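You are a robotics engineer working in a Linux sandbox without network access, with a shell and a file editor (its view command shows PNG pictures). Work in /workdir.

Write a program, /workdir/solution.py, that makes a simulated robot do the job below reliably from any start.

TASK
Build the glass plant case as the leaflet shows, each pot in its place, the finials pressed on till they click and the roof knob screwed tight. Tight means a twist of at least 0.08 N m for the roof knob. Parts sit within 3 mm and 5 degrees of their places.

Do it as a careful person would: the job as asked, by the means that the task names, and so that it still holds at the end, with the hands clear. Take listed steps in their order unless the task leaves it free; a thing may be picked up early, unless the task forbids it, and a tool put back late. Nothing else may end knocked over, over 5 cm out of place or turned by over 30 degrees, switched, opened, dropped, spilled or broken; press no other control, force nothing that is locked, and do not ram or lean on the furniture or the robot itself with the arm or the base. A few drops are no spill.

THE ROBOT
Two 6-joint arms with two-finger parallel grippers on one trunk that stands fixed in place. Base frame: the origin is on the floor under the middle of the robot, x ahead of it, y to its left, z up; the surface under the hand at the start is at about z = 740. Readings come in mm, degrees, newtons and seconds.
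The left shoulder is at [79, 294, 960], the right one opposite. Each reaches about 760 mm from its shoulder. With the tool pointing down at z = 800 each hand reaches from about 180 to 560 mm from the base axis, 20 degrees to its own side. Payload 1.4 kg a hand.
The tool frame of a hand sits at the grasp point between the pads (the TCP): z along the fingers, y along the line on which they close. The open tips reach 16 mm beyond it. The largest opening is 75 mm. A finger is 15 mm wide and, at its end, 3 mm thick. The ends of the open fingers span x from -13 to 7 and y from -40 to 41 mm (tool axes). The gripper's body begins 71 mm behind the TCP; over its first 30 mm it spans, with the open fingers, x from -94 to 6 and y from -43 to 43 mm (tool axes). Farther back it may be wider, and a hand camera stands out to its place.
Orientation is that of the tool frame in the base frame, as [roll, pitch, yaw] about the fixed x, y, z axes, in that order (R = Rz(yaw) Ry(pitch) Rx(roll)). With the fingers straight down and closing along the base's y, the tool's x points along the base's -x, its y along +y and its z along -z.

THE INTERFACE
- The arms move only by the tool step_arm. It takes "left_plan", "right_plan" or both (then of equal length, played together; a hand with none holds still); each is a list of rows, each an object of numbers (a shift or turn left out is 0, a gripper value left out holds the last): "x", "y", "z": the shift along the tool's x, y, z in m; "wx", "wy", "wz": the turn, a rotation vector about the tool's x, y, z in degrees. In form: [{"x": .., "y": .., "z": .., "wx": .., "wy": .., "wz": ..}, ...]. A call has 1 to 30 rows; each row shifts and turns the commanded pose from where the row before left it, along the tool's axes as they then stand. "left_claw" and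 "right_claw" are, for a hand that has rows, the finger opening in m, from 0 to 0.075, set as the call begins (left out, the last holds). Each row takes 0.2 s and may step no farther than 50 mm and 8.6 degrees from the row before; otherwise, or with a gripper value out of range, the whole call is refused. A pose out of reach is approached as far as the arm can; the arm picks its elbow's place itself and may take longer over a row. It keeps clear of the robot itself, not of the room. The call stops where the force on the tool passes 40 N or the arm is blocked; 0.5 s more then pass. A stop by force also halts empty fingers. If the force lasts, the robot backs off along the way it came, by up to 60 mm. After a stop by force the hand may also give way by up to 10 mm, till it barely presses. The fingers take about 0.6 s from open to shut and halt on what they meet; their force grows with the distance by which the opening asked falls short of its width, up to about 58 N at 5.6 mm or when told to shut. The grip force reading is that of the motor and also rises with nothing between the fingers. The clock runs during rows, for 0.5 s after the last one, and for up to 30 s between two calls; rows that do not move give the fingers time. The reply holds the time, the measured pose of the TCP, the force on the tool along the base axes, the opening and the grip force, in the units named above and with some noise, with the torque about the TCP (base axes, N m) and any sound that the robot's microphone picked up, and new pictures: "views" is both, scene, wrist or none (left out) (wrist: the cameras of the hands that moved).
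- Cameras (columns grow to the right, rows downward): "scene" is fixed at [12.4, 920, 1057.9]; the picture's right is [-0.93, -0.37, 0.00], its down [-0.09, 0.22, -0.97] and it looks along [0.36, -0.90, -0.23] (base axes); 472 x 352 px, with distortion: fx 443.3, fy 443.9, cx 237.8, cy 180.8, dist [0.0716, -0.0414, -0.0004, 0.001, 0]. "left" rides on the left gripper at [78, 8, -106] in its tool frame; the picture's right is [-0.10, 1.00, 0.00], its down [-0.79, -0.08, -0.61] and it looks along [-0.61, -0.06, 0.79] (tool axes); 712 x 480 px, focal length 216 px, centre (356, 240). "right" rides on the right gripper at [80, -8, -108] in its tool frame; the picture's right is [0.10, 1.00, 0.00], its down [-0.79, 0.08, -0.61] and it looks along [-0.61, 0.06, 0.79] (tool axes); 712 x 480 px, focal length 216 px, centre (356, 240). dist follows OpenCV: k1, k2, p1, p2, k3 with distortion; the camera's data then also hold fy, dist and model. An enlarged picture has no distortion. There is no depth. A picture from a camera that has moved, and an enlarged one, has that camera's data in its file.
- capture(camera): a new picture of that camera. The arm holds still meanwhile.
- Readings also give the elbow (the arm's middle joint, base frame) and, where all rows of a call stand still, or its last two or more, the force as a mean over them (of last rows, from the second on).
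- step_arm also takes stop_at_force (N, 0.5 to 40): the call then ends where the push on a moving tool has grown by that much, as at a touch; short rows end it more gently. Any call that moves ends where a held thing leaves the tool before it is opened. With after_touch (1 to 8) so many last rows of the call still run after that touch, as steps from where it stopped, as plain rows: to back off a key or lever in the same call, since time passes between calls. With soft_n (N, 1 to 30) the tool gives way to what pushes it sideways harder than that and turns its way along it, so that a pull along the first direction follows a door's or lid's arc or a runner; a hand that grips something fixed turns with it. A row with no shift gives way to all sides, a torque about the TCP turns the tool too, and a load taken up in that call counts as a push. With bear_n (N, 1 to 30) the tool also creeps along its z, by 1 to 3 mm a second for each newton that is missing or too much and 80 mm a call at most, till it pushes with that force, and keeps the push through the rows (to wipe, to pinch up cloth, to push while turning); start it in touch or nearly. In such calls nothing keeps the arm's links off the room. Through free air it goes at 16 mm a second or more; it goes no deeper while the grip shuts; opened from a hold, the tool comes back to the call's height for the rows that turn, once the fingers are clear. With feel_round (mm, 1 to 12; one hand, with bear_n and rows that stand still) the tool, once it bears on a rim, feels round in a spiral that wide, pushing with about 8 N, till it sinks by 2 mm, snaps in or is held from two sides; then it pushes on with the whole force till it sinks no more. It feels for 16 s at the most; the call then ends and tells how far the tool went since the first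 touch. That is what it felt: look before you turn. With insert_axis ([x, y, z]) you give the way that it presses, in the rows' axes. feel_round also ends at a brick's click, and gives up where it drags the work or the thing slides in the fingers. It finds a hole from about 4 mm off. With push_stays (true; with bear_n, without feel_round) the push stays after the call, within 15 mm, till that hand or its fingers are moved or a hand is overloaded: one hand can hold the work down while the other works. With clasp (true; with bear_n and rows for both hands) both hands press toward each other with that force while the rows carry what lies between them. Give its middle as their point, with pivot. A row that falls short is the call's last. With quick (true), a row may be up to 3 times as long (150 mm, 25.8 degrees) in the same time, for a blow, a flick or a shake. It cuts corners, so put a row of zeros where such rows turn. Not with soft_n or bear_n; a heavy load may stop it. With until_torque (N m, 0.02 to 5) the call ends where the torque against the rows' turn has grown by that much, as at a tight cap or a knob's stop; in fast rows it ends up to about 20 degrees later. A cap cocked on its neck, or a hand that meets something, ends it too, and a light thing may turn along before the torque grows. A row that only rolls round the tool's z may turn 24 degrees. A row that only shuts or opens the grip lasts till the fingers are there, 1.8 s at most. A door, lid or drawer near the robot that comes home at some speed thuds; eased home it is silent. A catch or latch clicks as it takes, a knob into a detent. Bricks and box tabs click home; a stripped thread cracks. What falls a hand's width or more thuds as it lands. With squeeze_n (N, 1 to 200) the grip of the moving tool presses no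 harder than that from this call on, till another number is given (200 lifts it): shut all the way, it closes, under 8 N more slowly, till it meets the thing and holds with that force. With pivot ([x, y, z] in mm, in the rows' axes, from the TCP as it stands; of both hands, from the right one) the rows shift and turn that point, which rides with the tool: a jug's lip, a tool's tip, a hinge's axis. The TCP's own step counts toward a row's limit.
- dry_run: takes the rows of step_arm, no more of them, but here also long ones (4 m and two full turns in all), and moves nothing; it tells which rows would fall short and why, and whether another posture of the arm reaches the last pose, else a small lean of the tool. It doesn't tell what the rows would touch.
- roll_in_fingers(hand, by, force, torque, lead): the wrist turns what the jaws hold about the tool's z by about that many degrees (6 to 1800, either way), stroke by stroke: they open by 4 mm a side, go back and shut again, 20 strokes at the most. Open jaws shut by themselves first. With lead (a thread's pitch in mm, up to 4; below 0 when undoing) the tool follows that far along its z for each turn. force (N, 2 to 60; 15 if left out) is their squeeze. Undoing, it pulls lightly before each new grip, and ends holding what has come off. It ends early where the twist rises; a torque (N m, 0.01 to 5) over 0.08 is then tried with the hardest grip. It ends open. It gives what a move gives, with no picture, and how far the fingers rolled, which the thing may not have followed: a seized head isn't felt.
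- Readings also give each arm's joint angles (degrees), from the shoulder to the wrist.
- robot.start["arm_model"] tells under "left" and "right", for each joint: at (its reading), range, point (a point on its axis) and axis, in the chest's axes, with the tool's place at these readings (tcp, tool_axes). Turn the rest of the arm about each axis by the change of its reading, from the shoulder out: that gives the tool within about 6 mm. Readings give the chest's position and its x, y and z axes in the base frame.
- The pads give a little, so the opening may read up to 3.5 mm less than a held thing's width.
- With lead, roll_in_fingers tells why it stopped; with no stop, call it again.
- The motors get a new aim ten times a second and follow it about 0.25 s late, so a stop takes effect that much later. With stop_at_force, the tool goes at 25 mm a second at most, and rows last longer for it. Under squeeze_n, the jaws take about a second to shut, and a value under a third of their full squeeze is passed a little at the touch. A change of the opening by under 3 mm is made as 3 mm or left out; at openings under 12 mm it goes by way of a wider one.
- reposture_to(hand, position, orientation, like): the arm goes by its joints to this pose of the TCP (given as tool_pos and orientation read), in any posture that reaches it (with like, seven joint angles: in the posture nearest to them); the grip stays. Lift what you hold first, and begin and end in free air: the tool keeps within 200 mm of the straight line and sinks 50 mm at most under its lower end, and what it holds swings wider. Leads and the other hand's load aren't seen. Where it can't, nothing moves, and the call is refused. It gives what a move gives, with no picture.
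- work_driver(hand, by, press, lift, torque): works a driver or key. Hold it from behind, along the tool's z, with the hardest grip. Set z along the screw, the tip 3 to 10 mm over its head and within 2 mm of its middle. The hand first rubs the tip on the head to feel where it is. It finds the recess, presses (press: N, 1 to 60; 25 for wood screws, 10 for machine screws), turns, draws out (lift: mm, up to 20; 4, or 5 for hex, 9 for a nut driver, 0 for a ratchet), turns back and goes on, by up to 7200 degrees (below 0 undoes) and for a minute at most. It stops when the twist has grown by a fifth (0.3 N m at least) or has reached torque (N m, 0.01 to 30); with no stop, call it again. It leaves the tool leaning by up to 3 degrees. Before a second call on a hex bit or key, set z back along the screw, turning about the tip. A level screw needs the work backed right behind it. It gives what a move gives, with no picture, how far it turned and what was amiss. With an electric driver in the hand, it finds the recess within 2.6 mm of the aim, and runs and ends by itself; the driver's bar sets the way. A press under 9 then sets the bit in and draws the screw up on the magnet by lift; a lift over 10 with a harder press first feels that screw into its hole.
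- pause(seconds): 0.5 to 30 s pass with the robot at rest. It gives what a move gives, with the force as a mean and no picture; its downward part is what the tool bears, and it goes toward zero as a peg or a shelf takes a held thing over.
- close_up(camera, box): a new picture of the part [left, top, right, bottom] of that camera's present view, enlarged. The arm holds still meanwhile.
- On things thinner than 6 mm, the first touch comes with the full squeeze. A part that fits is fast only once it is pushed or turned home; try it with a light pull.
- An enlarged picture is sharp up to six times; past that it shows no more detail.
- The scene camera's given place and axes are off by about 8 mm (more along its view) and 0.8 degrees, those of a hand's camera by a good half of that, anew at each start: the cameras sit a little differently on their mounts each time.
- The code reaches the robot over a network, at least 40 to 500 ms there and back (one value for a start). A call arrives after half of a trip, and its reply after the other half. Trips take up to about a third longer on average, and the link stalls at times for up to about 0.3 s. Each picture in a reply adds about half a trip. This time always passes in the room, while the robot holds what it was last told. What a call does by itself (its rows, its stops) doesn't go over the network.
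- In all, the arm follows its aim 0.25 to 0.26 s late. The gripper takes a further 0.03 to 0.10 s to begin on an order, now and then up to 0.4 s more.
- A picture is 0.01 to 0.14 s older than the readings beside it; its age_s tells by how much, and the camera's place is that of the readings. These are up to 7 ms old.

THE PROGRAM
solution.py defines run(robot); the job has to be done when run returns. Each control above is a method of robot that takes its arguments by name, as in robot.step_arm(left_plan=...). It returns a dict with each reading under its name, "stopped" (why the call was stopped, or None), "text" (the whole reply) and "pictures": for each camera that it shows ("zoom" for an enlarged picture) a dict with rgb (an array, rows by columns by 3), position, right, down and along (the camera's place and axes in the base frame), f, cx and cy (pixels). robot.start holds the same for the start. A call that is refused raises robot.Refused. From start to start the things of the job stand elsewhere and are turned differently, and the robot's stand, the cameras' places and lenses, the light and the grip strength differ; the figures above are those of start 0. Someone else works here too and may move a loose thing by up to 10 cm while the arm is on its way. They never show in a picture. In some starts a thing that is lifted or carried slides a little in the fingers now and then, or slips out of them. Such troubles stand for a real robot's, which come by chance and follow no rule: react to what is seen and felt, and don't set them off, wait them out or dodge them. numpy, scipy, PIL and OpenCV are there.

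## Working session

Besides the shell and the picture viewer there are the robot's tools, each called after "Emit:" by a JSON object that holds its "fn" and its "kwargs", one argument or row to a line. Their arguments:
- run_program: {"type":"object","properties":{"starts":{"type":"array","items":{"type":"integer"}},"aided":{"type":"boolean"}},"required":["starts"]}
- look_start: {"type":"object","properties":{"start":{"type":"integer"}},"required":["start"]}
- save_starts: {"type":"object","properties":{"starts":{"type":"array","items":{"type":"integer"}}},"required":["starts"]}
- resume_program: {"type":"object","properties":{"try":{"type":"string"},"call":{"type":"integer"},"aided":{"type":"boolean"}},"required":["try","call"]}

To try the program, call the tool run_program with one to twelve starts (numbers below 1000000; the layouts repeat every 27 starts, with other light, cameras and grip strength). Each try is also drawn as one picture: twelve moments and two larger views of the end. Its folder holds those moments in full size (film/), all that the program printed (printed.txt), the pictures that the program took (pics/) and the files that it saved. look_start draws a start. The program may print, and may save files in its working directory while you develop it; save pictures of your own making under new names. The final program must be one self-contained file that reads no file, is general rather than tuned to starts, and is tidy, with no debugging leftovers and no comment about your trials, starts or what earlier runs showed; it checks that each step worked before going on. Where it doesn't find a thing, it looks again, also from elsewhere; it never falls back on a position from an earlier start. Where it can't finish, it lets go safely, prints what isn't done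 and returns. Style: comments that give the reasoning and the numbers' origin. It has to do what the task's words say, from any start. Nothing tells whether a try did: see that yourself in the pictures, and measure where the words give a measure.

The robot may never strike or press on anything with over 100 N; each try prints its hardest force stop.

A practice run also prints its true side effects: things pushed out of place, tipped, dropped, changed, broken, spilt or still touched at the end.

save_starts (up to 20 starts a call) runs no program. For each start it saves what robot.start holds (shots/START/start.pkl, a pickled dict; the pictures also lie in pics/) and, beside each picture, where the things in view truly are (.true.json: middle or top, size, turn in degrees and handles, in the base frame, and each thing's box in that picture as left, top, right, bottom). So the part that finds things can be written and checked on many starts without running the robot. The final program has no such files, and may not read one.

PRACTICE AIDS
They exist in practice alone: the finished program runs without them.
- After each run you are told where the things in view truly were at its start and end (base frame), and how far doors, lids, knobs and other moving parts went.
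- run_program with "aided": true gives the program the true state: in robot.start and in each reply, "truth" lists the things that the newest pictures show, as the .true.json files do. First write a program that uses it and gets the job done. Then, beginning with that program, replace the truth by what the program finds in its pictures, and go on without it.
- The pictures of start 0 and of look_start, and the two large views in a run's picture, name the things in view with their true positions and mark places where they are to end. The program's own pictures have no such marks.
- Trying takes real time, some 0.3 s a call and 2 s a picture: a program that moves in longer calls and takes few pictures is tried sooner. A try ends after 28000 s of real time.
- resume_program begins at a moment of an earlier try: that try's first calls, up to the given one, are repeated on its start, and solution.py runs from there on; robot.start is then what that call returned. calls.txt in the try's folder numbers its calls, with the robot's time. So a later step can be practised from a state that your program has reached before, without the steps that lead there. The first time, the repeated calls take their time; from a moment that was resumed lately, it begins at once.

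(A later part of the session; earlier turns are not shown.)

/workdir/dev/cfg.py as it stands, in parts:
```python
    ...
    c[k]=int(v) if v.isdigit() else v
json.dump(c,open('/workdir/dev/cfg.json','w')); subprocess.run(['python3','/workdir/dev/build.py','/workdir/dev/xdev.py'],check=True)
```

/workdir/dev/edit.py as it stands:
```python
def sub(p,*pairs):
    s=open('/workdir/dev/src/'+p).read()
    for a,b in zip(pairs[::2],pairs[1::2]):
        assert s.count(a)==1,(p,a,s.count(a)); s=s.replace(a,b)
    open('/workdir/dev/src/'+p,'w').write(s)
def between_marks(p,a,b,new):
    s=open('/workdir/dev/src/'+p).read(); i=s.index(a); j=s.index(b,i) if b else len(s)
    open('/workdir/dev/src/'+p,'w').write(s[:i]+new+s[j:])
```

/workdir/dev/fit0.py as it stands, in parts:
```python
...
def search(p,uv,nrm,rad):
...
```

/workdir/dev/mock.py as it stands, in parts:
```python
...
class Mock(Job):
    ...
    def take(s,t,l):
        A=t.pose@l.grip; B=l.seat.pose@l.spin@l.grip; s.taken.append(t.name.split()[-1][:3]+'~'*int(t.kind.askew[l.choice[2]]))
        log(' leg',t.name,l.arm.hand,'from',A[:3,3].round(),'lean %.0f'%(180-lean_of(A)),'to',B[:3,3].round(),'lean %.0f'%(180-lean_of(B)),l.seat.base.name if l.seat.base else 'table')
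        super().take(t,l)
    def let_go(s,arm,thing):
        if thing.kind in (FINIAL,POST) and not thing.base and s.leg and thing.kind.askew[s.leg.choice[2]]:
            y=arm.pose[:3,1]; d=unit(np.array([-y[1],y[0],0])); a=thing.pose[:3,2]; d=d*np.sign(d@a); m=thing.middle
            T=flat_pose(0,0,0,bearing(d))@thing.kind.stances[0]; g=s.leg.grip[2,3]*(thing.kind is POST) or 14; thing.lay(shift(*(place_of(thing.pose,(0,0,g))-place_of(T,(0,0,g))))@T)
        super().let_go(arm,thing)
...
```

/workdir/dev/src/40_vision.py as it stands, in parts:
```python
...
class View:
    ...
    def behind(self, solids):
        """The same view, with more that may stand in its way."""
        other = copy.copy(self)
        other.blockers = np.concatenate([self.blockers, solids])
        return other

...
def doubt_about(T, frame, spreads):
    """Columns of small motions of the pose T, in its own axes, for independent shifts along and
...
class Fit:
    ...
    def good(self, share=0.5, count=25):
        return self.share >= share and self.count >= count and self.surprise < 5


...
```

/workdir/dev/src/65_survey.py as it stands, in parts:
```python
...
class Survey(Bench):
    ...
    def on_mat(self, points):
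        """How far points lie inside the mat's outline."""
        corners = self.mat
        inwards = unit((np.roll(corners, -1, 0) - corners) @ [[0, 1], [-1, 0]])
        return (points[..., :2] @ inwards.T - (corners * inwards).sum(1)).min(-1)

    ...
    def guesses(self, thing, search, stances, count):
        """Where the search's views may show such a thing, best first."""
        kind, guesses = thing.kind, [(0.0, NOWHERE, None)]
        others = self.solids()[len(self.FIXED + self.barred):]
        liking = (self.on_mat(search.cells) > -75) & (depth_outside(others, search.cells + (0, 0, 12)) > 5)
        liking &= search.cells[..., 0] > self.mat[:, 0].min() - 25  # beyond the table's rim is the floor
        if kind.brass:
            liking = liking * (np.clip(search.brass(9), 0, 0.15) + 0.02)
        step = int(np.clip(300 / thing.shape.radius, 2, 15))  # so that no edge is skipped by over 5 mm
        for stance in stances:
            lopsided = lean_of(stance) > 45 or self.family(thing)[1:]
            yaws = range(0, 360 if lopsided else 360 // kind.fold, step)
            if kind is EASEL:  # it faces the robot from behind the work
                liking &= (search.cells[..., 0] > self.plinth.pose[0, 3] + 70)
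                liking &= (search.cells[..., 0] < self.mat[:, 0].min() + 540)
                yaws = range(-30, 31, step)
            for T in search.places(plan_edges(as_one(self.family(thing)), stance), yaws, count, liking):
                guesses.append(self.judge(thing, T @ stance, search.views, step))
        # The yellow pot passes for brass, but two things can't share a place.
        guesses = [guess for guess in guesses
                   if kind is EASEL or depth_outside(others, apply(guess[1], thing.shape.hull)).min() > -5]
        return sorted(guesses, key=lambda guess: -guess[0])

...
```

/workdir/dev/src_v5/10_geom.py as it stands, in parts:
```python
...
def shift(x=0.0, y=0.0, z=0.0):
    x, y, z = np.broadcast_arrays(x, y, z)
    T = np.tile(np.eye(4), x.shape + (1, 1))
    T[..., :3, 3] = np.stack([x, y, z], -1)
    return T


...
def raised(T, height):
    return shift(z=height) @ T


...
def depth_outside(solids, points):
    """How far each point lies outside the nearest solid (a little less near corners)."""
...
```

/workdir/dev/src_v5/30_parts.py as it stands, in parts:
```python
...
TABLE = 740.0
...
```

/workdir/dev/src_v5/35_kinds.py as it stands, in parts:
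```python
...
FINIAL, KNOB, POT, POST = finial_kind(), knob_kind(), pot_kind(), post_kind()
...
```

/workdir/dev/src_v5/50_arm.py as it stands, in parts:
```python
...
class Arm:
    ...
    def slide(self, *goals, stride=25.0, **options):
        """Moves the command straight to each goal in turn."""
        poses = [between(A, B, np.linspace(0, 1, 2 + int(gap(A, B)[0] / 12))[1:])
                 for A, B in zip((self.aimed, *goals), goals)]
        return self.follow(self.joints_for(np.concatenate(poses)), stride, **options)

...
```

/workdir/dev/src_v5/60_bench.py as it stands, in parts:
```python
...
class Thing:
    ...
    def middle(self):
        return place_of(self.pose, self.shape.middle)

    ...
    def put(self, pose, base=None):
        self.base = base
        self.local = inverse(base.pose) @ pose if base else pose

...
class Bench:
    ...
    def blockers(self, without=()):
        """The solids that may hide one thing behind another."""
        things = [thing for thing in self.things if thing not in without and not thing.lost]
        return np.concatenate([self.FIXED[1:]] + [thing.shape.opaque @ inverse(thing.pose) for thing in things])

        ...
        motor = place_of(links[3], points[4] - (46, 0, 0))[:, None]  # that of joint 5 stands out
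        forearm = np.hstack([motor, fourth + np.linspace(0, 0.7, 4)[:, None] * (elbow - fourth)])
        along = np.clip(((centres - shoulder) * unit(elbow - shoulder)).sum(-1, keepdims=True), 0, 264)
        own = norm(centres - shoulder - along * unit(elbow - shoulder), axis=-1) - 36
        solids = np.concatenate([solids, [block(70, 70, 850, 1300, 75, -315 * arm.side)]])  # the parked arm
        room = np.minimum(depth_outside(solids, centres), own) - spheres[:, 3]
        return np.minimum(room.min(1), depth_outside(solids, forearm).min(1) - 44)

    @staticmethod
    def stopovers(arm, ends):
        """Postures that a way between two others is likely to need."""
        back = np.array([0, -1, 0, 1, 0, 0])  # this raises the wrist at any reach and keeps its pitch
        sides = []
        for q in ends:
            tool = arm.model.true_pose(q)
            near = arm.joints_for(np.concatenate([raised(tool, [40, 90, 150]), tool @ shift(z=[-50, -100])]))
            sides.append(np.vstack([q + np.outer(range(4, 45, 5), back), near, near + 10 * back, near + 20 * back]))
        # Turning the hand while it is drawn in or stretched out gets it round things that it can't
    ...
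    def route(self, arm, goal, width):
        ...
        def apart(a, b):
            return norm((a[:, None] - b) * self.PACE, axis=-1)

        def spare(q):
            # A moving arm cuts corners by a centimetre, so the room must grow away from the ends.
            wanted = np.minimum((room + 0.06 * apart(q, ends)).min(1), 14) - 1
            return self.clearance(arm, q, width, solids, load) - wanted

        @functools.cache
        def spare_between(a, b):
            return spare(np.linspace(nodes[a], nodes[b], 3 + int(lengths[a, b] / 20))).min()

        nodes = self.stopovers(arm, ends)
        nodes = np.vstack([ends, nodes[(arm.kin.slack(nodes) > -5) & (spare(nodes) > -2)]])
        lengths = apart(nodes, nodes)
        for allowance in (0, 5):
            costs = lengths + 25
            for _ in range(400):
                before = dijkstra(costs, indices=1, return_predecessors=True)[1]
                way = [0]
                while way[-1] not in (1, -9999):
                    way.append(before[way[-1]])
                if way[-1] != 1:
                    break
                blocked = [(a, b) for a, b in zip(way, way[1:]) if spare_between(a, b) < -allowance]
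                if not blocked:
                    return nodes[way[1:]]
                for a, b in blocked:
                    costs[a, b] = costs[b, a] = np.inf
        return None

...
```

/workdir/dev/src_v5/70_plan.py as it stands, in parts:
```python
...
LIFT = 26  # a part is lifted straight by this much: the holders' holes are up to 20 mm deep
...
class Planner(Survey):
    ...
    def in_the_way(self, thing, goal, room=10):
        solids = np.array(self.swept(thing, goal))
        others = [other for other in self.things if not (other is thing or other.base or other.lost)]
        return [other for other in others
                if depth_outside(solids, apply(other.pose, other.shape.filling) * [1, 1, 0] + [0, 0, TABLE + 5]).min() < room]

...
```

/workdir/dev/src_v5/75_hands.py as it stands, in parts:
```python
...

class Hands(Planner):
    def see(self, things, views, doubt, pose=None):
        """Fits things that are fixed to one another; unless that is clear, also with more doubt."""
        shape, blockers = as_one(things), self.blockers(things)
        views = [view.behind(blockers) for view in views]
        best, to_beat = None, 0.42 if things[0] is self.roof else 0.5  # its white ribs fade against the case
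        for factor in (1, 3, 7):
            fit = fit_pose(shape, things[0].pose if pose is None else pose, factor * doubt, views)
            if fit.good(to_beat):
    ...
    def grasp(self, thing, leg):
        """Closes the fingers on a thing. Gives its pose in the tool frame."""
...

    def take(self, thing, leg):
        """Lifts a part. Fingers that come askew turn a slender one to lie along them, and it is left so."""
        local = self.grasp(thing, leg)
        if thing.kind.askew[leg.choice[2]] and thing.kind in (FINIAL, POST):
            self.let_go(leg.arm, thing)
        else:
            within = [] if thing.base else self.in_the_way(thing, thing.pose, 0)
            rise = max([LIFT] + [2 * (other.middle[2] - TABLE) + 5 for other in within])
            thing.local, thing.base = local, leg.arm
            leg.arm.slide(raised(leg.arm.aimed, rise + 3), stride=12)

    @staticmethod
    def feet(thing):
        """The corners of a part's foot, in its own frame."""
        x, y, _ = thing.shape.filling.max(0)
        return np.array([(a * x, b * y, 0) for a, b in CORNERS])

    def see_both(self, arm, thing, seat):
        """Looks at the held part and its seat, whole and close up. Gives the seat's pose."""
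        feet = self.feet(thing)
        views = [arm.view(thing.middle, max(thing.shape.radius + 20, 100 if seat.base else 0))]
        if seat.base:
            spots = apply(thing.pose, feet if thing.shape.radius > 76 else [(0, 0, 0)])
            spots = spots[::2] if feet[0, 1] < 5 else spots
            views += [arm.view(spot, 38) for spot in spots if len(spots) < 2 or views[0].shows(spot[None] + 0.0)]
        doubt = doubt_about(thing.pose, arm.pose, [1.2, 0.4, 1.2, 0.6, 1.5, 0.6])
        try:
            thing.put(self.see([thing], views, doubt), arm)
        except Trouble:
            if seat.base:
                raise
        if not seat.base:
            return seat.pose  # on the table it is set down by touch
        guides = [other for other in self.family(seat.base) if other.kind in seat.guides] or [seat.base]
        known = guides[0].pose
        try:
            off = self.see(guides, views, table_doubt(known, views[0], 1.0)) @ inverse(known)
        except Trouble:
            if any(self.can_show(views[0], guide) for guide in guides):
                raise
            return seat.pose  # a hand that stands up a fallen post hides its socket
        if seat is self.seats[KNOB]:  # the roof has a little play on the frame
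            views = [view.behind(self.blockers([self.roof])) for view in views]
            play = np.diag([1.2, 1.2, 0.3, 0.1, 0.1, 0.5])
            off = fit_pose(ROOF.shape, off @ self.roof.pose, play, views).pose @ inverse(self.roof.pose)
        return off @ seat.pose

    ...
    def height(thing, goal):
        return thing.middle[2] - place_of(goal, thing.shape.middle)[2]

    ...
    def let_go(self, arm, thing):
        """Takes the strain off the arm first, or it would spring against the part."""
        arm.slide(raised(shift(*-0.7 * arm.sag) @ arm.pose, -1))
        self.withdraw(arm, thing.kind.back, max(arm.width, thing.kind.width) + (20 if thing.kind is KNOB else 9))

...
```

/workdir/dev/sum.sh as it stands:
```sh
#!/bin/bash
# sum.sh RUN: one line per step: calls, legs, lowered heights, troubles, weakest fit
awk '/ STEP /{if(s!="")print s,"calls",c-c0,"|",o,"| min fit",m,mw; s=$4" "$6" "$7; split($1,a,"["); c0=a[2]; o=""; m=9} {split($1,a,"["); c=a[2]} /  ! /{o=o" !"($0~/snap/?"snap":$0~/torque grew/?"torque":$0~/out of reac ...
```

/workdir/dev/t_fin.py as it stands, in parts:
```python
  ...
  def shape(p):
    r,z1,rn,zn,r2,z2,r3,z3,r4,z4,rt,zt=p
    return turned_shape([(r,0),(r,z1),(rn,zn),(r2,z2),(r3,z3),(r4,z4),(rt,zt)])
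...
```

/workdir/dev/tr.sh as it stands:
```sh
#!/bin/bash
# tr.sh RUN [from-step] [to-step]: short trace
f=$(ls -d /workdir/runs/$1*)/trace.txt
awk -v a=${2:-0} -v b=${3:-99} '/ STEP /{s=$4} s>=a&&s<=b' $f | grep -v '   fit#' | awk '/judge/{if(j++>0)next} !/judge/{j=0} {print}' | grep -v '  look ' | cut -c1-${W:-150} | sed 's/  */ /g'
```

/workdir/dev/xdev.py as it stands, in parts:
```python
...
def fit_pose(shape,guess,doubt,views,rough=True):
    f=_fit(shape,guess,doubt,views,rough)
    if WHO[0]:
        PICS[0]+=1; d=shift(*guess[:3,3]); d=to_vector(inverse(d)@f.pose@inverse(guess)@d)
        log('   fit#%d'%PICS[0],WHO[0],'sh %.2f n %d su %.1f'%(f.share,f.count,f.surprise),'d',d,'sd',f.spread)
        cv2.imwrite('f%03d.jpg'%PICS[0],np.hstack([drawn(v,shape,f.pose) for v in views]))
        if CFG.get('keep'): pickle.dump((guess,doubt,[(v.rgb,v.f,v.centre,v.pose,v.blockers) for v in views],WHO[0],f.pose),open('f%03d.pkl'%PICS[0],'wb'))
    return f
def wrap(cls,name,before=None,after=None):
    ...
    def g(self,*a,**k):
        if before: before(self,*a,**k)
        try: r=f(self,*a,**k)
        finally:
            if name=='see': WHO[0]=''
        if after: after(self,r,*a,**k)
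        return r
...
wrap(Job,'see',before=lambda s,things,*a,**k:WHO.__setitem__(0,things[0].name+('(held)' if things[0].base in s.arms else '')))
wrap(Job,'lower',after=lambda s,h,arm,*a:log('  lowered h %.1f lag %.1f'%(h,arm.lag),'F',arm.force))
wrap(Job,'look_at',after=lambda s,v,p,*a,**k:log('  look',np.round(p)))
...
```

View /tmp/m.png

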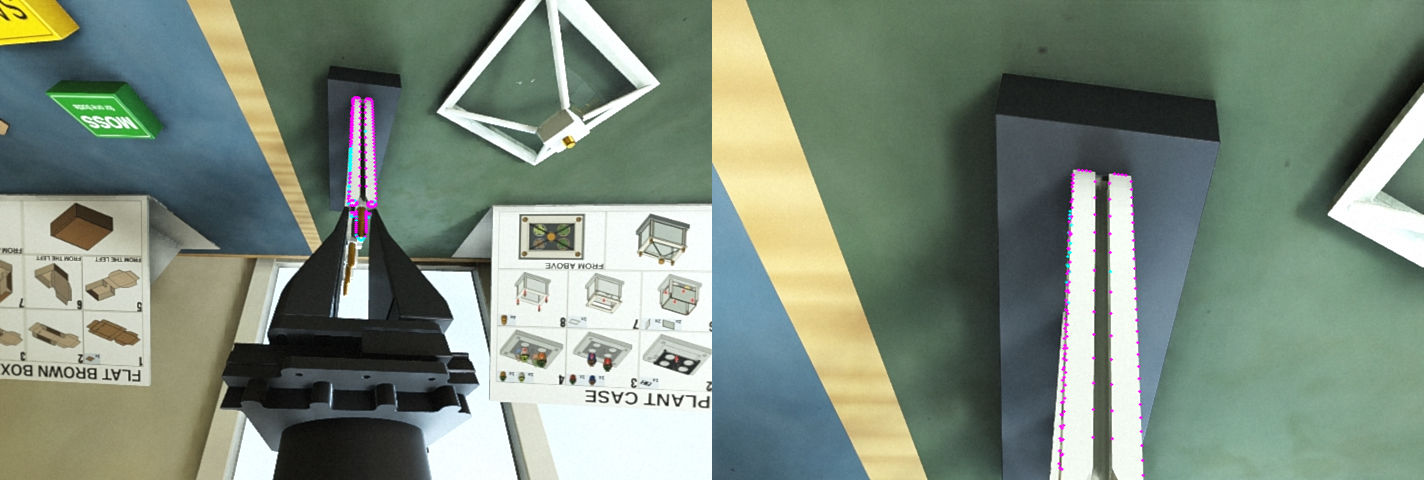

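```bash
cd /workdir/dev; cat src/20_kin.py src/00_head.py; cat edit.py; cat mock.py
```

```text
# ---------------------------------------------------------------------------------------------
# The arm's kinematics, and the difference between where it is read and where it is
# ---------------------------------------------------------------------------------------------

class Kinematics:
    """Joints 2 to 4 are parallel and the axes of 5 and 6 meet, so the inverse has a closed form."""

    HOME = np.array([0.0, 0.0, 0.0, 0.0, 90.0, 0.0])  # stretched straight up, facing ahead

    def __init__(self, model, chest):
        real = [i for i, axis in enumerate(model["axis"]) if norm(axis) > 0.5]
        self.limits = np.array(model["range"])[real]
        self.zero = np.array(model["at"])[real]
        self.axes = unit(np.array(model["axis"])[real])
        self.points = np.array(model["point"])[real] + chest
        self.tool = shift(*np.add(model["tcp"], chest))
        self.tool[:3, :3] = Rotation.from_matrix(np.array(model["tool_axes"]).T).as_matrix()
        # Restate the model at HOME, where every axis lies along an axis of the base.
        links = self.links(self.HOME)
        self.axes = np.round([link[:3, :3] @ axis for link, axis in zip(links, self.axes)])
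        self.points = np.array([place_of(link, p) for link, p in zip(links, self.points)])
        self.tool = links[-1] @ self.tool
        self.tool[:3, :3] = np.round(self.tool[:3, :3])
        self.zero = self.HOME
        self.base = self.points[0, :2]
        self.points[:, 1] = self.base[1]
        self.points[4:] = (self.points[5, 0], self.base[1], self.points[4, 2])

    def links(self, q):
        """How each link has moved from the model's posture."""
        q = np.asarray(q, float)
        out, T = [], np.eye(4)
        for i, (axis, point) in enumerate(zip(self.axes, self.points)):
            step = turn(axis, q[..., i] - self.zero[i])
            step[..., :3, 3] = point - step[..., :3, :3] @ point
            T = T @ step
            out.append(T)
        return out

    def forward(self, q):
        return self.links(q)[-1] @ self.tool

    def joints_for(self, T):
        """Joint angles for tool poses, elbow up. Out of reach, the elbow's angle falls below
        its straight value, which `slack` then reports."""
        shoulder, elbow, fourth, wrist = self.points[1:5]
        moved = T @ inverse(self.tool)
        centre = place_of(moved, wrist)
        out_x, out_y = centre[..., 0] - self.base[0], centre[..., 1] - self.base[1]
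        heading = np.degrees(np.arctan2(out_y, out_x))
        R = turn(Z_AXIS, -heading) @ moved  # = Ry(pitch) Rx(side) Rz(roll)
        pitch = np.arctan2(R[..., 0, 2], R[..., 2, 2]) % (2 * np.pi)
        side = -np.degrees(np.arcsin(np.clip(R[..., 1, 2], -1, 1)))
        roll = np.degrees(np.arctan2(R[..., 1, 0], R[..., 1, 1]))
        hand_x, _, hand_z = wrist - fourth
        far = (np.hypot(out_x, out_y) + self.base[0] - shoulder[0]
               - hand_x * np.cos(pitch) - hand_z * np.sin(pitch))
        high = centre[..., 2] - shoulder[2] + hand_x * np.sin(pitch) - hand_z * np.cos(pitch)
        upper, lower = elbow - shoulder, fourth - elbow
        a, b = norm(upper), norm(lower)
        cosine = (far ** 2 + high ** 2 - a * a - b * b) / (2 * a * b)
        bend = np.arccos(np.clip(cosine, -1, 1))
        q2 = np.arctan2(far, high) - np.arctan2(b * np.sin(bend), a + b * np.cos(bend))
        q3 = bend - np.arctan2(lower[0], lower[2]) - np.maximum(cosine - 1, 0)
        return np.stack([heading * self.axes[0, 2], np.degrees(q2), np.degrees(q3),
                         np.degrees(pitch - q2 - q3), self.HOME[4] + side * self.axes[4, 0],
                         roll * self.axes[5, 2]], -1)

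    def slack(self, q):
        """Degrees left to the nearest limit. The elbow is straight at 14, where the arm can no
        longer move outwards, so its limit is taken at 24."""
        low = np.maximum(self.limits[:, 0], [-180, -180, 24, -180, -180, -180])
        return np.minimum(q - low, self.limits[:, 1] - q).min(-1)

    def gravity(self, q):
        """Rough torques (N m) on the joints from the arm's weight, with guessed masses (kg).
        Only their pattern matters: the give per N m is fitted."""
        links = self.links(q)
        p, tool = self.points, self.tool
        masses = [(1, 1.4, (p[1] + p[2]) / 2), (2, 1.0, (p[2] + p[3]) / 2), (3, 0.45, p[3]),
                  (4, 0.4, p[4]), (5, 0.7, place_of(tool, (-40, 0, -90)))]
        torques = np.zeros(np.shape(q))
        for j in range(1, 6):
            axis, pivot = links[j][..., :3, :3] @ self.axes[j], place_of(links[j], p[j])
            for link, mass, centre in masses:
                if link >= j:
                    lever = place_of(links[link], centre) - pivot
                    turning = lever[..., 0] * axis[..., 1] - lever[..., 1] * axis[..., 0]
                    torques[..., j] += mass * 9.81e-3 * turning
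        return torques


class ArmModel:
    """True joint angle = reading + offset + give x gravity torque + play on gravity's side.
    The arm's foot and the hand camera's mount are each a little off as well."""

    OFFSET, GIVE, PLAY, FOOT, MOUNT = (slice(i, i + 6) for i in range(0, 30, 6))
    # What is expected before anything is seen: the brief's "2 to 6 degrees" shared among the
    # joints, and its 5 mm and half a degree for the camera.
    SPREAD = np.array([3, 3, 3, 3, 3, 3] + [0.01, 0.06, 0.1, 0.5, 0.6, 0.6]
                      + [0.01, 0.01, 0.01, 0.15, 0.15, 0.01] + [5, 5, 5, 0.8, 0.8, 0.5]
                      + [4, 4, 7, 0.4, 0.4, 0.4])

    def __init__(self, kinematics, mount):
        self.kin = kinematics
        self.given_mount = mount
        self.errors = np.zeros(len(self.SPREAD))

    def mount(self):
        return self.given_mount @ from_vector(self.errors[self.MOUNT])

    def foot(self):
        centre = shift(*self.kin.points[1])
        return centre @ from_vector(self.errors[self.FOOT]) @ inverse(centre)

    def joint_errors(self, q):
        torque, e = self.kin.gravity(q), self.errors
        return e[self.OFFSET] + e[self.GIVE] * torque + e[self.PLAY] * np.tanh(torque / 0.1)

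    def true_pose(self, q):
        return self.foot() @ self.kin.forward(q + self.joint_errors(q))

    def joints_for(self, T):
        """The joint readings at which the tool truly has the pose T."""
        true = self.kin.joints_for(inverse(self.foot()) @ T)
        return true - self.joint_errors(true - self.errors[self.OFFSET])
"""Builds the glass plant case as its leaflet shows."""

import contextlib
import copy
import functools
import itertools

import cv2
import numpy as np
from numpy.linalg import norm
from scipy.optimize import least_squares
from scipy.sparse.csgraph import dijkstra
from scipy.spatial.transform import Rotation
def sub(p,*pairs):
    s=open('/workdir/dev/src/'+p).read()
    for a,b in zip(pairs[::2],pairs[1::2]):
        assert s.count(a)==1,(p,a,s.count(a)); s=s.replace(a,b)
    open('/workdir/dev/src/'+p,'w').write(s)
def between_marks(p,a,b,new):
    s=open('/workdir/dev/src/'+p).read(); i=s.index(a); j=s.index(b,i) if b else len(s)
    open('/workdir/dev/src/'+p,'w').write(s[:i]+new+s[j:])
"""planner dry run: ideal robot, perfect sight.  python3 mock.py [v] [bad=0.05] starts..."""
from lib import *
import lib,traceback
from layouts import truth
V='v' in sys.argv; OPT=dict(a.split('=') for a in sys.argv[1:] if '=' in a); BAD=float(OPT.get('bad',0)); SEED=int(OPT.get('seed',0))
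rng=np.random.default_rng(SEED); NOTES=[]; JOB=[None]; STEP=['']
def note(*a):
    s=' '.join(map(str,a))
    if 'no hand can' not in s and 'made up' not in s and 'lost its' not in s and 'look_for' not in s: NOTES.append(STEP[0]+':'+s)
    if V: print('   ##',s,flush=True)
def log(*a):
    if V: print(*a,flush=True)
class Robot:
    class Refused(Exception): pass
    def __init__(s,start):
        s.start=start; s.r={k:v for k,v in start.items() if k!='pictures'}; s.cmd={}; s.clock=0; s.pics=0; s.calls=0; s.rolled=0
        for h in('left','right'):
            T=shift(*start[h+'_tool_pos']); T[:3,:3]=Rotation.from_euler('xyz',start[h+'_orientation'],degrees=True).as_matrix(); s.cmd[h]=T
    def step_arm(s,**k):
        job=JOB[0]; h='left' if 'left_plan' in k else 'right'; arm=job.arms[h=='right']; rows=k[h+'_plan']; assert 1<=len(rows)<=30
        poses=[s.cmd[h]]; s.r['text']=''; s.r['stopped']=None
        for r in rows:
            v=np.array([r[x] for x in('x','y','z','wx','wy','wz')])*([1e3]*3+[1]*3)
            if norm(v[:3])>50 or norm(v[3:])>8.6: raise s.Refused('row %s'%v)
            poses.append(poses[-1]@from_vector(v))
        s.cmd[h]=poses[-1]; s.clock+=.2*len(rows)+.8; s.calls+=1
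        q=arm.kin.joints_for(np.array(poses)); T=arm.model.true_pose(q[-1]); tcp=T[:3,3]
        near=min((t for t in job.things if not t.lost and len(t.kind.grips)),key=lambda t:depth_outside(t.shape.solids@inverse(t.pose),apply(T,[(0,0,8),(0,0,12)])).min())
        if h+'_claw' in k:
            w=1000*k[h+'_claw']; s.clock+=.4
            if w<1 and depth_outside(near.shape.solids@inverse(near.pose),apply(T,[(0,0,8),(0,0,12)])).min()<3: w=near.kind.width-.5
            s.r[h+'_width']=w
        held=job.carried(arm)
        if held and held.name.split()[-1] in OPT.get('drop','') and held not in job.dropped and rng.random()<.3: job.dropped.append(held); job.fell.append(held); s.r[h+'_width']=0.; log('  SLIP')
        if held and BAD and rng.random()<BAD/4: s.r[h+'_width']=0.; log('  SLIP')
        if 'until_torque' in k: s.rolled+=gap(poses[0],poses[-1])[1]
        s.r[h+'_ft_torque']=[0,0,.5*(s.rolled>2100)]
        if arm.kin.slack(q).min()<-9: note('joint limit',h,round(arm.kin.slack(q).min()))
        fam=job.family(job.dragged)+[near] if job.dragging else []
        room=job.clearance(arm,q,s.r[h+'_width'],job.solids([held]+(fam if job.dragging else [near]))).min()
        if room<-4: note('room',h,round(room),culprit(job,arm,q,s.r[h+'_width'],[held]+(fam if job.dragging else [near]))[1],tcp.round())
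        s.r[h+'_tool_pos']=list(s.cmd[h][:3,3]); s.r[h+'_orientation']=list(Rotation.from_matrix(s.cmd[h][:3,:3]).as_euler('xyz',degrees=True))
        return dict(s.r)
    def close_up(s,camera,box):
        s.pics+=1; l,t,r,b=box; z=712/(r-l); assert 0<=l+1e-6 and r<=712.001 and 0<=t+1e-6 and b<=480.001,box
        return dict(pictures=dict(zoom=dict(f=216*z,cx=(356-l)*z,cy=(240-t)*z,size=(712,round((b-t)*z)))))
class GeoView(View):
    def __init__(s,p,pose,blockers=()):
        s.f=p['f']; s.centre=np.array([p['cx'],p['cy']])-.5; s.size=np.array(p['size']); s.pose,s.eye=pose,pose[:3,3]; s.blockers=np.reshape(blockers,(-1,PLANES,4))
lib.View=GeoView
def fit(shape,guess,doubt,views,rough=True):
    n=sum(len(visible_edges(shape,guess,v)) for v in views)
    return Fit(guess,.9,int(.8*n))
lib.fit_pose=fit; lib.outline_colours=lambda *a:np.array([BRASS]); lib.brassiness=lambda *a:1.
class NoSearch:
    def __init__(s,*a): pass
lib.Search=NoSearch
_tr=Trouble.__init__
def _t(s,*a): note('TROUBLE',*a); _tr(s,*a)
Trouble.__init__=_t
class Mock(Job):
    dragging=False; legs=0
    def survey(s): pass
    def route(s,*a): s.lastgo=a; return super().route(*a)
    def judge(s,t,guess,views,spun):
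        if s.moved.get(t) is not None: guess=s.moved[t]; s.moved[t]=None; return .9,guess,None
        m,T,c=super().judge(t,guess,views,spun)
        return m,(T if not BAD or t.base else shift(*rng.normal(0,1.2,2))@T),c
    def guesses(s,*a): return [(0.,NOWHERE,None)]
    def see(s,things,*a,**k):
        if rng.random()<BAD: raise Trouble('(made up) not seen')
        t=things[0].base if things[0].base in(s.stand,s.rack) else things[0]
        if not t.base and t is not s.plinth and rng.random()<BAD and t not in s.moved:
            for _ in range(30):
                a=rng.uniform(0,6.3); d=rng.uniform(30,100); c=shift(*t.middle); T=shift(d*np.cos(a),d*np.sin(a))@c@turn(Z_AXIS,rng.uniform(-15,15))@inverse(c)@t.pose
                m=place_of(T,t.shape.middle); far=lambda m:min(norm(m[:2]-a.kin.base) for a in s.arms)
                if set(s.in_the_way(Thing('',t.kind,T),T,8))<={t} and s.on_mat(apply(T,t.shape.filling)).min()>-10 and far(m)<max(far(t.middle),600) and s.clearance(s.leg.arm if s.leg else s.arms[0],(s.leg.arm if s.leg else s.arms[0]).q,50,np.concatenate([o.shape.solids@inverse(T@inverse(t.pose)@o.pose) for o in s.family(t)])).min()>10:
                    s.moved[t]=T; log('  MOVED',t.name,t.middle.round(),m.round()); raise Trouble('(made up) moved')
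        return super().see(things,*a,**k)
    def look_for(s,things,near,*a,**k):
        t=things[0]; s.look_at(np.array([*near[:2],750]),130); note('look_for',t.name)
        if t.kind in (LONG_PANE,SHORT_PANE) or not len(t.kind.grips) or t is s.plinth: return False
        for i in range(999):
            t.put(flat_pose(*(near[:2]+rng.normal(0,20+i,2)),740,rng.uniform(0,360))@t.kind.stances[-1 if t.kind is not FINIAL else 0])
            if not s.in_the_way(t,t.pose,3) and s.on_mat(t.middle)>0: break
        log('  FOUND',t.name,t.middle.round(),round(float(bearing(t.pose[:,2])))); return True
    def locate(s,t,seats=()):
        if t in s.fell: s.fell.remove(t); near=t.middle; t.put(NOWHERE); return s.look_for([t],near)
        return super().locate(t,seats)
    def lower(s,arm,thing,goal,seat):
        arm.slide(raised(goal,seat.entry+4)@inverse(thing.local)); arm.slide(goal@inverse(thing.local)); arm.robot.clock+=4+seat.entry/7; return 0.
    def plan(s,thing,seat,*a,**k):
        s.last=(thing,seat); return super().plan(thing,seat,*a,**k)
    def press_on(s,thing,leg):
        s.grasp(thing,leg); leg.arm.held_width=0; leg.arm.robot.clock+=8; leg.arm.clicked=True; s.let_go(leg.arm,thing)
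    def drag(s,thing,handle,leg):
        log(' drag',thing.name,thing.pose[:2,3].round(),'->',leg.seat.pose[:2,3].round(),round(float(yaw_of(leg.seat.pose)))); s.dragging=True; s.drags.append(thing.name[:4])
        s.dragged=thing
        for o in s.in_the_way(thing,leg.seat.pose,2):
            if not(thing is s.frame and o.kind.shape.radius<45): note('drag hits',o.name)
        if BAD: d=gap(thing.pose,leg.seat.pose)[0]; leg.seat=Seat(between(thing.pose,leg.seat.pose,max(1-rng.uniform(0,20 if thing is s.plinth else 13)/d,0))@turn(Z_AXIS,rng.normal(0,2)))
        try: super().drag(thing,handle,leg)
        finally: s.dragging=False
    def take(s,t,l):
        A=t.pose@l.grip; B=l.seat.pose@l.spin@l.grip; s.taken.append(t.name.split()[-1][:3]+'~'*int(t.kind.askew[l.choice[2]]))
        log(' leg',t.name,l.arm.hand,'from',A[:3,3].round(),'lean %.0f'%(180-lean_of(A)),'to',B[:3,3].round(),'lean %.0f'%(180-lean_of(B)),l.seat.base.name if l.seat.base else 'table')
        super().take(t,l)
    def let_go(s,arm,thing):
        if thing.kind in (FINIAL,POST) and not thing.base and s.leg and thing.kind.askew[s.leg.choice[2]]:
            y=arm.pose[:3,1]; d=unit(np.array([-y[1],y[0],0])); a=thing.pose[:3,2]; d=d*np.sign(d@a); m=thing.middle
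            T=flat_pose(0,0,0,bearing(d))@thing.kind.stances[0]; g=s.leg.grip[2,3]*(thing.kind is POST) or 14; thing.lay(shift(*(place_of(thing.pose,(0,0,g))-place_of(T,(0,0,g))))@T)
        super().let_go(arm,thing)
def world(n):
    start=pickle.load(open(f'/workdir/shots/{n}/start.pkl','rb')); job=JOB[0]=Mock(Robot(start)); job.taken=[]; job.drags=[]; job.moved={}; job.fell=[]; job.dropped=[]
    if n==15:
        j=load_ck('018',1); w=dict(mat=j.mat,things=[(t.name,t.local) for t in j.things],errors=[a.model.errors for a in j.arms])
    elif os.path.exists(f'worlds/{n}.pkl'): w=pickle.load(open(f'worlds/{n}.pkl','rb'))
    else: w=None
    r=np.random.default_rng(n+100*SEED)
    if w:
        job.mat=w['mat']
        for t,(name,l) in zip(job.things,w['things']): t.name,t.local=name,l
        for a,e in zip(job.arms,w['errors']): a.model.errors=e; a.resync()
    else:
        T=truth(n); g=lambda n:sorted([t for t in T if n in t['name']],key=lambda t:t['centre'][0]); P=lambda t,d=0:flat_pose(*t['centre'][:2],740,t['yaw']+d)
        job.plinth.put(P(g('plinth')[0])); job.grid.put(P(g('grid')[0])); job.frame.put(P(g('frame')[0])); job.roof.put(P(g('roof')[0]))
        for p,t in zip(job.pots,g('thumb')): p.put(P(t)); p.name=t['name'].split()[0]+' pot'
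        for h,k in((job.rack,'pane'),(job.stand,'post')):
            c=np.array([t['centre'][:2] for t in g(k)]); h.put(flat_pose(*c.mean(0),740,bearing(c[-1]-c[0])-90*(k=='pane')))
        c=np.array([t['centre'][:2] for t in T]); x0=c[:,0].min()-25; ym=(c[:,1].min()+c[:,1].max())/2
        job.mat=np.array([(x0,ym-470),(836,ym-470),(836,ym+470),(x0,ym+470)])
        for _ in range(200):
            job.easel.put(flat_pose(x0+r.uniform(410,480),ym+r.uniform(-70,70),740,0))
            if not job.in_the_way(job.easel,job.easel.pose,3): break
    for t in [job.knob]+job.finials:
        if not w or SEED or (n,t) in((13,job.finials[3]),(14,job.finials[3])):
            t.put(NOWHERE); lo,hi=job.mat.min(0),job.mat.max(0); ym=(lo[1]+hi[1])/2
            for _ in range(999):
                t.put(flat_pose(lo[0]+r.uniform(5,480),ym+(r.uniform(-200,200) if t is job.knob else r.uniform(-510,-130)),740,r.uniform(0,360))@t.kind.stances[0])
                if not job.in_the_way(t,t.pose,15): break
    across=np.concatenate([job.mat[:,1]]+[apply(t.pose,t.shape.hull)[:,1]+d for t in job.things if not t.lost for d in(20,-20)])
    job.barred=[box(0,2000,across.max()+25,2000,0,TABLE+70),box(0,2000,across.min()-25,-2000,0,TABLE+70)]
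    return job
def culprit(job,arm,q,w,without):
    named=[('fix%d'%i,[b]) for i,b in enumerate(job.FIXED+job.barred)]+[(t.name,t.shape.solids@inverse(t.pose)) for t in job.things if t not in without and not t.lost]
    return min((job.clearance(arm,q,w,np.array(b)).min(),n) for n,b in named)
def why(job,thing,pose,rise):
    k=thing.kind; spins=k.spins if lean_of(pose)<45 else k.spins[:1]; out=[]
    for arm in job.arms:
        for g,grip in enumerate(k.grips):
            for sp in spins:
                T=pose@sp@grip; q=arm.joints_for(np.array([T,T@shift(z=-k.back),raised(T,rise)])); sl=arm.kin.slack(q).min()
                out.append((sl,arm,g,q,T))
    ok=[o for o in out if o[0]>1.5]
    if not ok: return 'no reach (best slack %.0f)'%max(o[0] for o in out)
    rooms=[job.clearance(a,q,k.openings[g],job.solids([thing])).min() for _,a,g,q,_ in ok]
    return '%d in reach, %d free; '%(len(ok),sum(r>-1 for r in rooms))+' '.join('%s g%d sl%.0f:%.0f %s'%(ok[i][1].hand[0],ok[i][2],ok[i][0],*culprit(job,ok[i][1],ok[i][3],k.openings[ok[i][2]],[thing])) for i in np.argsort(rooms)[::-1][:3])
def state(job):
    ref=lambda b:None if b is None else ('arm',job.arms.index(b)) if b in job.arms else ('thing',job.things.index(b))
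    return dict(things=[(t.name,t.local,ref(t.base)) for t in job.things],arms=[(a.model.errors,a.aim,a.q,a.width,a.parked) for a in job.arms],
        attrs={k:v for k,v in vars(job).items() if k in('mat','barred','kept_clear','coming','front','rack_home')},start=job.arms[0].robot.start,go=(job.arms.index(job.lastgo[0]),*job.lastgo[1:]))
def play(n):
    global rng; rng=np.random.default_rng(n+100*SEED)
    NOTES.clear(); job=world(n); rack=job.rack.pose; t0=time.process_time(); res='OK'
    plan_picture(job,f'/tmp/plan{n}.png')
    try:
        for i,(name,step) in enumerate(job.steps()):
            if i>=int(OPT.get('until',99)): break
            STEP[0]=str(i); log('STEP',i,name,'%.0f'%job.arms[0].robot.clock); step()
        else: job.stand_down()
    except Trouble as e:
        res='FAIL %d %s'%(i,e)
        if 'no free way' in res:
            arm,goal,w=job.lastgo; held=job.carried(arm); load=apply(held.local,held.shape.hull) if held else None
            res+=' | holds %s at %s -> %s slack %.0f rooms %s %s %s'%(held and held.name,arm.pose[:3,3].round(),arm.model.true_pose(goal)[:3,3].round(),arm.kin.slack(goal),job.clearance(arm,[arm.q,goal],w,job.solids([held]),load).round(),culprit(job,arm,arm.q,w,[held]),culprit(job,arm,goal,w,[held]))
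        if 'no hand can carry' in res:
            t,seat=job.last; res+=' @%s HERE %s'%(t.middle[:2].round(),why(job,t,t.pose,LIFT))+(' THERE '+why(job,t,seat.pose,seat.entry+12) if seat else '')
    except Exception: res='CRASH %d '%i+traceback.format_exc()[-900:]
    if res!='OK': pickle.dump(state(job),open(f'/tmp/fail{n}.pkl','wb'))
    plan_picture(job,f'/tmp/end{n}.png'); R=job.arms[0].robot; import collections
    print(n,res,'| sim %.0f pics %d cpu %.0f'%(R.clock,R.pics,time.process_time()-t0),'site',job.plinth.pose[:2,3].round(),round(float(yaw_of(job.plinth.pose))),'rack %.0f'%gap(rack,job.rack.pose)[0],'drags',*job.drags,'|',*['%s%d'%kv for kv in collections.Counter(job.taken).items()],flush=True)
    if NOTES and not V: print('     ',' ; '.join(NOTES)[:int(OPT.get('cut',420))],flush=True)
    return job
if __name__=='__main__':
    for n in [int(a) for a in sys.argv[1:] if a.isdigit()]: play(n)
```

```bash
cd /workdir/dev; cp -r src src_v6; cat > /tmp/e.py <<'E'
import sys; sys.path.insert(0,'/workdir/dev')
from edit import *
between_marks('75_hands.py','    def take(self, thing, leg):','    @staticmethod\n    def feet','''    def take(self, thing, leg):
        """Lifts a part. Fingers that come askew turn a slender one to lie along them, and it is left so."""
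        arm, holder = leg.arm, thing.base
        local = self.grasp(thing, leg)
        if thing.kind.askew[leg.choice[2]] and thing.kind in (FINIAL, POST):
            return self.let_go(arm, thing)
        within = [] if holder else self.in_the_way(thing, thing.pose, 0)
        # The fingertips reach 33 mm down a post, so beyond that they would tell if it stayed behind.
        rise = max([34 if thing.kind is POST else LIFT] + [2 * (other.middle[2] - TABLE) + 5 for other in within])
        thing.local, thing.base = local, arm
        arm.slide(raised(arm.aimed, rise + 3), stride=12)
        if holder:
            self.lift_clear(arm, thing)

    def lift_clear(self, arm, thing):
        """A part that has slid in the fingers may still be in its holder, and would drag that along."""
        for _ in range(3):
            view = arm.view(thing.middle, thing.shape.radius + 20).behind(self.blockers([thing]))
            doubt = np.hstack([doubt_about(thing.pose, arm.pose, IN_HAND), np.diag([0, 0, 14, 0, 0, 0])])
            fit = fit_pose(thing.shape, thing.pose, doubt, [view])
            slid = self.height(thing, fit.pose)
            if abs(slid) < 5 or not fit.good():
                return
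            thing.put(fit.pose, arm)
            arm.slide(raised(arm.aimed, max(slid, 0)), stride=12)

''')
sub('75_hands.py','doubt_about(thing.pose, arm.pose, [1.2, 0.4, 1.2, 0.6, 1.5, 0.6])','doubt_about(thing.pose, arm.pose, IN_HAND)',
'class Hands(Planner):','IN_HAND = (1.2, 0.4, 1.2, 0.6, 1.5, 0.6)  # how a part may be off in the tool frame; the pads fix y\n\n\nclass Hands(Planner):',
'''spring against the part."""
        arm.slide(raised(shift(*-0.7 * arm.sag) @ arm.pose, -1))''','''spring against the part. On the table,
        the fingertips must not be left bearing on it."""
        arm.slide(raised(shift(*-0.7 * arm.sag) @ arm.pose, -1 if thing.base else 1))''')
sub('60_bench.py','''        def spare(q):
            # A moving arm cuts corners by a centimetre, so the room must grow away from the ends.
            wanted = np.minimum((room + 0.06 * apart(q, ends)).min(1), 14) - 1
''','''        def spare(q, ample=14):
            # A moving arm cuts corners by a centimetre, so the room must grow away from the ends.
            wanted = np.minimum((room + 0.06 * apart(q, ends)).min(1), ample) - 1
''','''        def spare_between(a, b):
            return spare(np.linspace(nodes[a], nodes[b], 3 + int(lengths[a, b] / 20))).min()
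''','''        def spare_between(a, b, ample):
            return spare(np.linspace(nodes[a], nodes[b], 3 + int(lengths[a, b] / 20)), ample).min()
''','''        for allowance in (0, 5):
''','''        for ample, allowance in [(25, 0)] * bool(held) + [(14, 0), (14, 5)]:  # a load may slide down
''','spare_between(a, b) < -allowance','spare_between(a, b, ample) < -allowance')
sub('65_survey.py','''        liking = (self.on_mat(search.cells) > -75) & (depth_outside(others, search.cells + (0, 0, 12)) > 5)
''','''        liking = self.on_mat(search.cells) > (5 if kind is POST else -75)  # the pale rim looks like a post
        liking &= depth_outside(others, search.cells + (0, 0, 12)) > 5
''')
E
python3 /tmp/e.py; python3 - <<'E'
s=open('/workdir/dev/xdev.py').read()
s=s.replace("            if name=='see': WHO[0]=''","            if name in('see','lift_clear'): WHO[0]=''")
s=s.replace("wrap(Job,'lower',","wrap(Job,'lift_clear',before=lambda s,arm,t:WHO.__setitem__(0,t.name+'(lifted)'))\nwrap(Job,'lower',")
open('/workdir/dev/xdev.py','w').write(s)
E
grep -h "judge post 0" ../runs/04[1-4]*/trace.txt | cut -c1-80 | sort -k5 -r | head -8; python3 cfg.py ck=047_start29:8 halt=14; ./py mock.py 2 9 2>&1 | cut -c1-300
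```

```text
[193 339s]     judge post 0.86 [ 288.42 -419.85  747.6 ] None
try 047_start29 call 171
2 OK | sim 1143 pics 140 cpu 33 site [441. 203.] 90 rack 0 drags pane pane | fra2 gri1 pot4 kno2 pos5 pan4 fin6 roo1
      12:drag hits plinth ; 15:drag hits plinth
9 OK | sim 1145 pics 138 cpu 30 site [380.  12.] 90 rack 0 drags plin pane pane | pot6 gri1 pos4 pan4 fra1 fin5 roo2 kno1
```

Emit:
{"fn": "resume_program", "kwargs": {
  "try": "047_start29",
  "call": 171
}}

```text
start 29: the program ran to its end; ended at 1266 s after 577 calls; force stops 0; side effects: none; picture: runs/049_start29/film.png
truly, at the start (base frame, mm): case plinth middle [437.0, 200.0, 752.0], turned -90.0 degrees; pot grid middle [346.0, 400.0, 758.0], turned -54.0 degrees; orange thumb pot middle [488.0, 594.0, 773.0], turned -161.0 degrees; blue thumb pot middle [360.0, 608.0, 773.0], turned -65.0 degrees; yellow thumb pot middle [306.0, 146.0, 773.0], turned -19.0 degrees; white thumb pot middle [347.0, 537.0, 773.0], turned 36.0 degrees; corner post middle [559.0, -174.0, 819.0], turned -97.0 degrees; corner post middle [605.0, -180.0, 819.0], turned -97.0 degrees; corner post middle [651.0, -186.0, 819.0], turned -97.0 degrees; corner post middle [696.0, -192.0, 819.0], turned -97.0 degrees; short pane middle [510.0, 401.0, 799.0], turned -75.0 degrees; short pane middle [544.0, 410.0, 799.0], turned -75.0 degrees; long pane middle [579.0, 419.0, 799.0], turned -75.0 degrees; long pane middle [614.0, 429.0, 799.0], turned -75.0 degrees; top frame middle [373.0, -6.0, 745.0], turned -179.0 degrees; glazed roof middle [561.0, -19.0, 775.0], turned -116.0 degrees
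truly, at the end (base frame, mm): case plinth middle [437.0, 200.0, 752.0], turned -90.0 degrees; pot grid middle [438.0, 201.0, 764.0], turned -90.0 degrees; orange thumb pot middle [460.0, 237.0, 779.0], turned -161.0 degrees; blue thumb pot middle [460.0, 164.0, 779.0], turned 179.0 degrees; yellow thumb pot middle [417.0, 237.0, 779.0], turned 43.0 degrees; white thumb pot middle [416.0, 165.0, 779.0], turned 126.0 degrees; corner post middle [492.0, 280.0, 821.0], turned 0.0 degrees; corner post middle [382.0, 280.0, 821.0], turned 0.0 degrees; corner post middle [492.0, 120.0, 821.0], turned -90.0 degrees; corner post middle [382.0, 120.0, 821.0], turned 0.0 degrees; short pane middle [438.0, 280.0, 818.0], turned 0.0 degrees; short pane middle [438.0, 119.0, 818.0], turned 180.0 degrees; long pane middle [382.0, 199.0, 818.0], turned -90.0 degrees; long pane middle [492.0, 199.0, 818.0], turned -90.0 degrees; top frame middle [437.0, 200.0, 879.0], turned -90.0 degrees; glazed roof middle [437.0, 199.0, 912.0], turned -91.0 degrees
reached step 24 calls 748 real 1146 cpu 33
```

```bash
cd /workdir/dev; W=170 ./tr.sh 049 8 8 | head -30; grep -h "lifted" ../runs/049*/trace.txt | cut -c1-150; ./sum.sh 049
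```

```text
[171 155s] STEP 8 the posts
[171 155s] leg post right from [ 558. -174. 857.] lean 24 to [383. 122. 859.] lean 24 plinth
[174 158s] judge post stand 0.86 [ 627.87 -183.22 740.91] [0.33 0.33 0.33]
[191 177s] lowered h 14.1 lag 9.4 F [ 1.9 2.8 12.2]
[206 192s] lowered h -2.4 lag 5.1 F [-1.4 -2.2 5.4]
[209 196s] leg post left from [383. 122. 859.] lean 12 to [492. 282. 859.] lean 12 plinth
[212 201s] judge plinth 0.98 [436.96 202.28 739.49] [0.33 0.33 0.33]
[227 220s] lowered h 1.3 lag 6.1 F [ 1.8 -0.4 11.3]
[182 166s]    fit#2 post(lifted) sh 0.86 n 188 su 2.7 d [  1.15  -0.7  -28.3   -0.44  -1.28  -0.03] sd [0.35 0.12 0.57 0.07 0.29 0.39]
[184 168s]    fit#3 post(lifted) sh 0.86 n 200 su 1.2 d [ 0.57  0.29  0.48  0.09 -0.52  0.53] sd [0.34 0.11 0.48 0.06 0.23 0.37]
[218 207s]    fit#13 post(lifted) sh 0.75 n 149 su 0.6 d [ 0.38  0.58 -0.61  0.26 -0.1  -0.17] sd [0.11 0.4  0.56 0.28 0.07 0.41]
[241 235s]    fit#18 post(lifted) sh 0.77 n 142 su 1.7 d [-1.45 -1.23  0.26 -0.75  0.6   0.34] sd [0.46 0.1  0.2  0.08 0.49 0.39]
[288 290s]    fit#31 post(lifted) sh 0.90 n 179 su 1.4 d [-0.6   0.53  1.56  0.41  0.8   0.46] sd [0.44 0.09 0.11 0.07 0.42 0.36]
[309 316s]    fit#38 post(lifted) sh 0.90 n 172 su 0.6 d [-0.16 -0.26  1.33 -0.17  0.28 -0.04] sd [0.4  0.09 0.13 0.07 0.49 0.38]
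[355 381s]    fit#48 pane(lifted) sh 0.91 n 169 su 0.9 d [ 0.06 -0.85 -0.59  0.1   0.07 -0.2 ] sd [0.77 0.11 0.85 0.11 0.42 0.13]
[387 423s]    fit#53 pane(lifted) sh 0.84 n 166 su 1.5 d [ 0.53 -1.91 -0.07 -0.2  -0.01  0.04] sd [0.28 0.12 1.02 0.1  0.29 0.09]
[417 473s]    fit#58 pane(lifted) sh 0.82 n 131 su 0.4 d [ 0.06 -0.31  0.01 -0.41 -0.08  0.07] sd [0.31 0.11 0.88 0.1  0.43 0.11]
[463 544s]    fit#65 pane(lifted) sh 0.85 n 136 su 1.5 d [ 0.88 -2.62  0.89 -1.   -0.17 -0.04] sd [0.33 0.1  0.89 0.09 0.42 0.11]
8 posts calls 59 | L 14.1 -2.4 L 1.3 | min fit 0.73 post(held)
9 posts calls 49 | L 13.8 13.6 -2.1 | min fit 0.77 post(lifted)
10 posts calls 21 | L -1.0 | min fit 0.71 post
11 posts calls 29 | L 13.9 -1.7 | min fit 0.79 post(held)
12 panes calls 47 | L -1.5 | min fit 0.74 pane
13 panes calls 32 | L -1.3 | min fit 0.80 plinth
14 panes calls 29 | L -1.7 | min fit 0.82 pane(lifted)
15 panes calls 43 | L -0.5 | min fit 0.80 pane
16 frame calls 0 | | min fit 9 pane
17 frame calls 24 | L -1.4 | min fit 0.85 post
18 finials calls 41 | L -0.8 L 2.7 L !snap | min fit 0.73 finial(held)
19 finials calls 25 | L 0.7 L !snap | min fit 0.67 finial(held)
20 finials calls 39 | L -0.0 L 2.0 L !snap | min fit 0.80 finial(held)
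21 finials calls 25 | L 3.6 L !snap | min fit 0.71 finial(held)
22 roof calls 31 | L 0.4 | min fit 0.73 roof
23 knob calls 69 | L -1.1 !reach !torque | min fit 0.74 frame
24 
```

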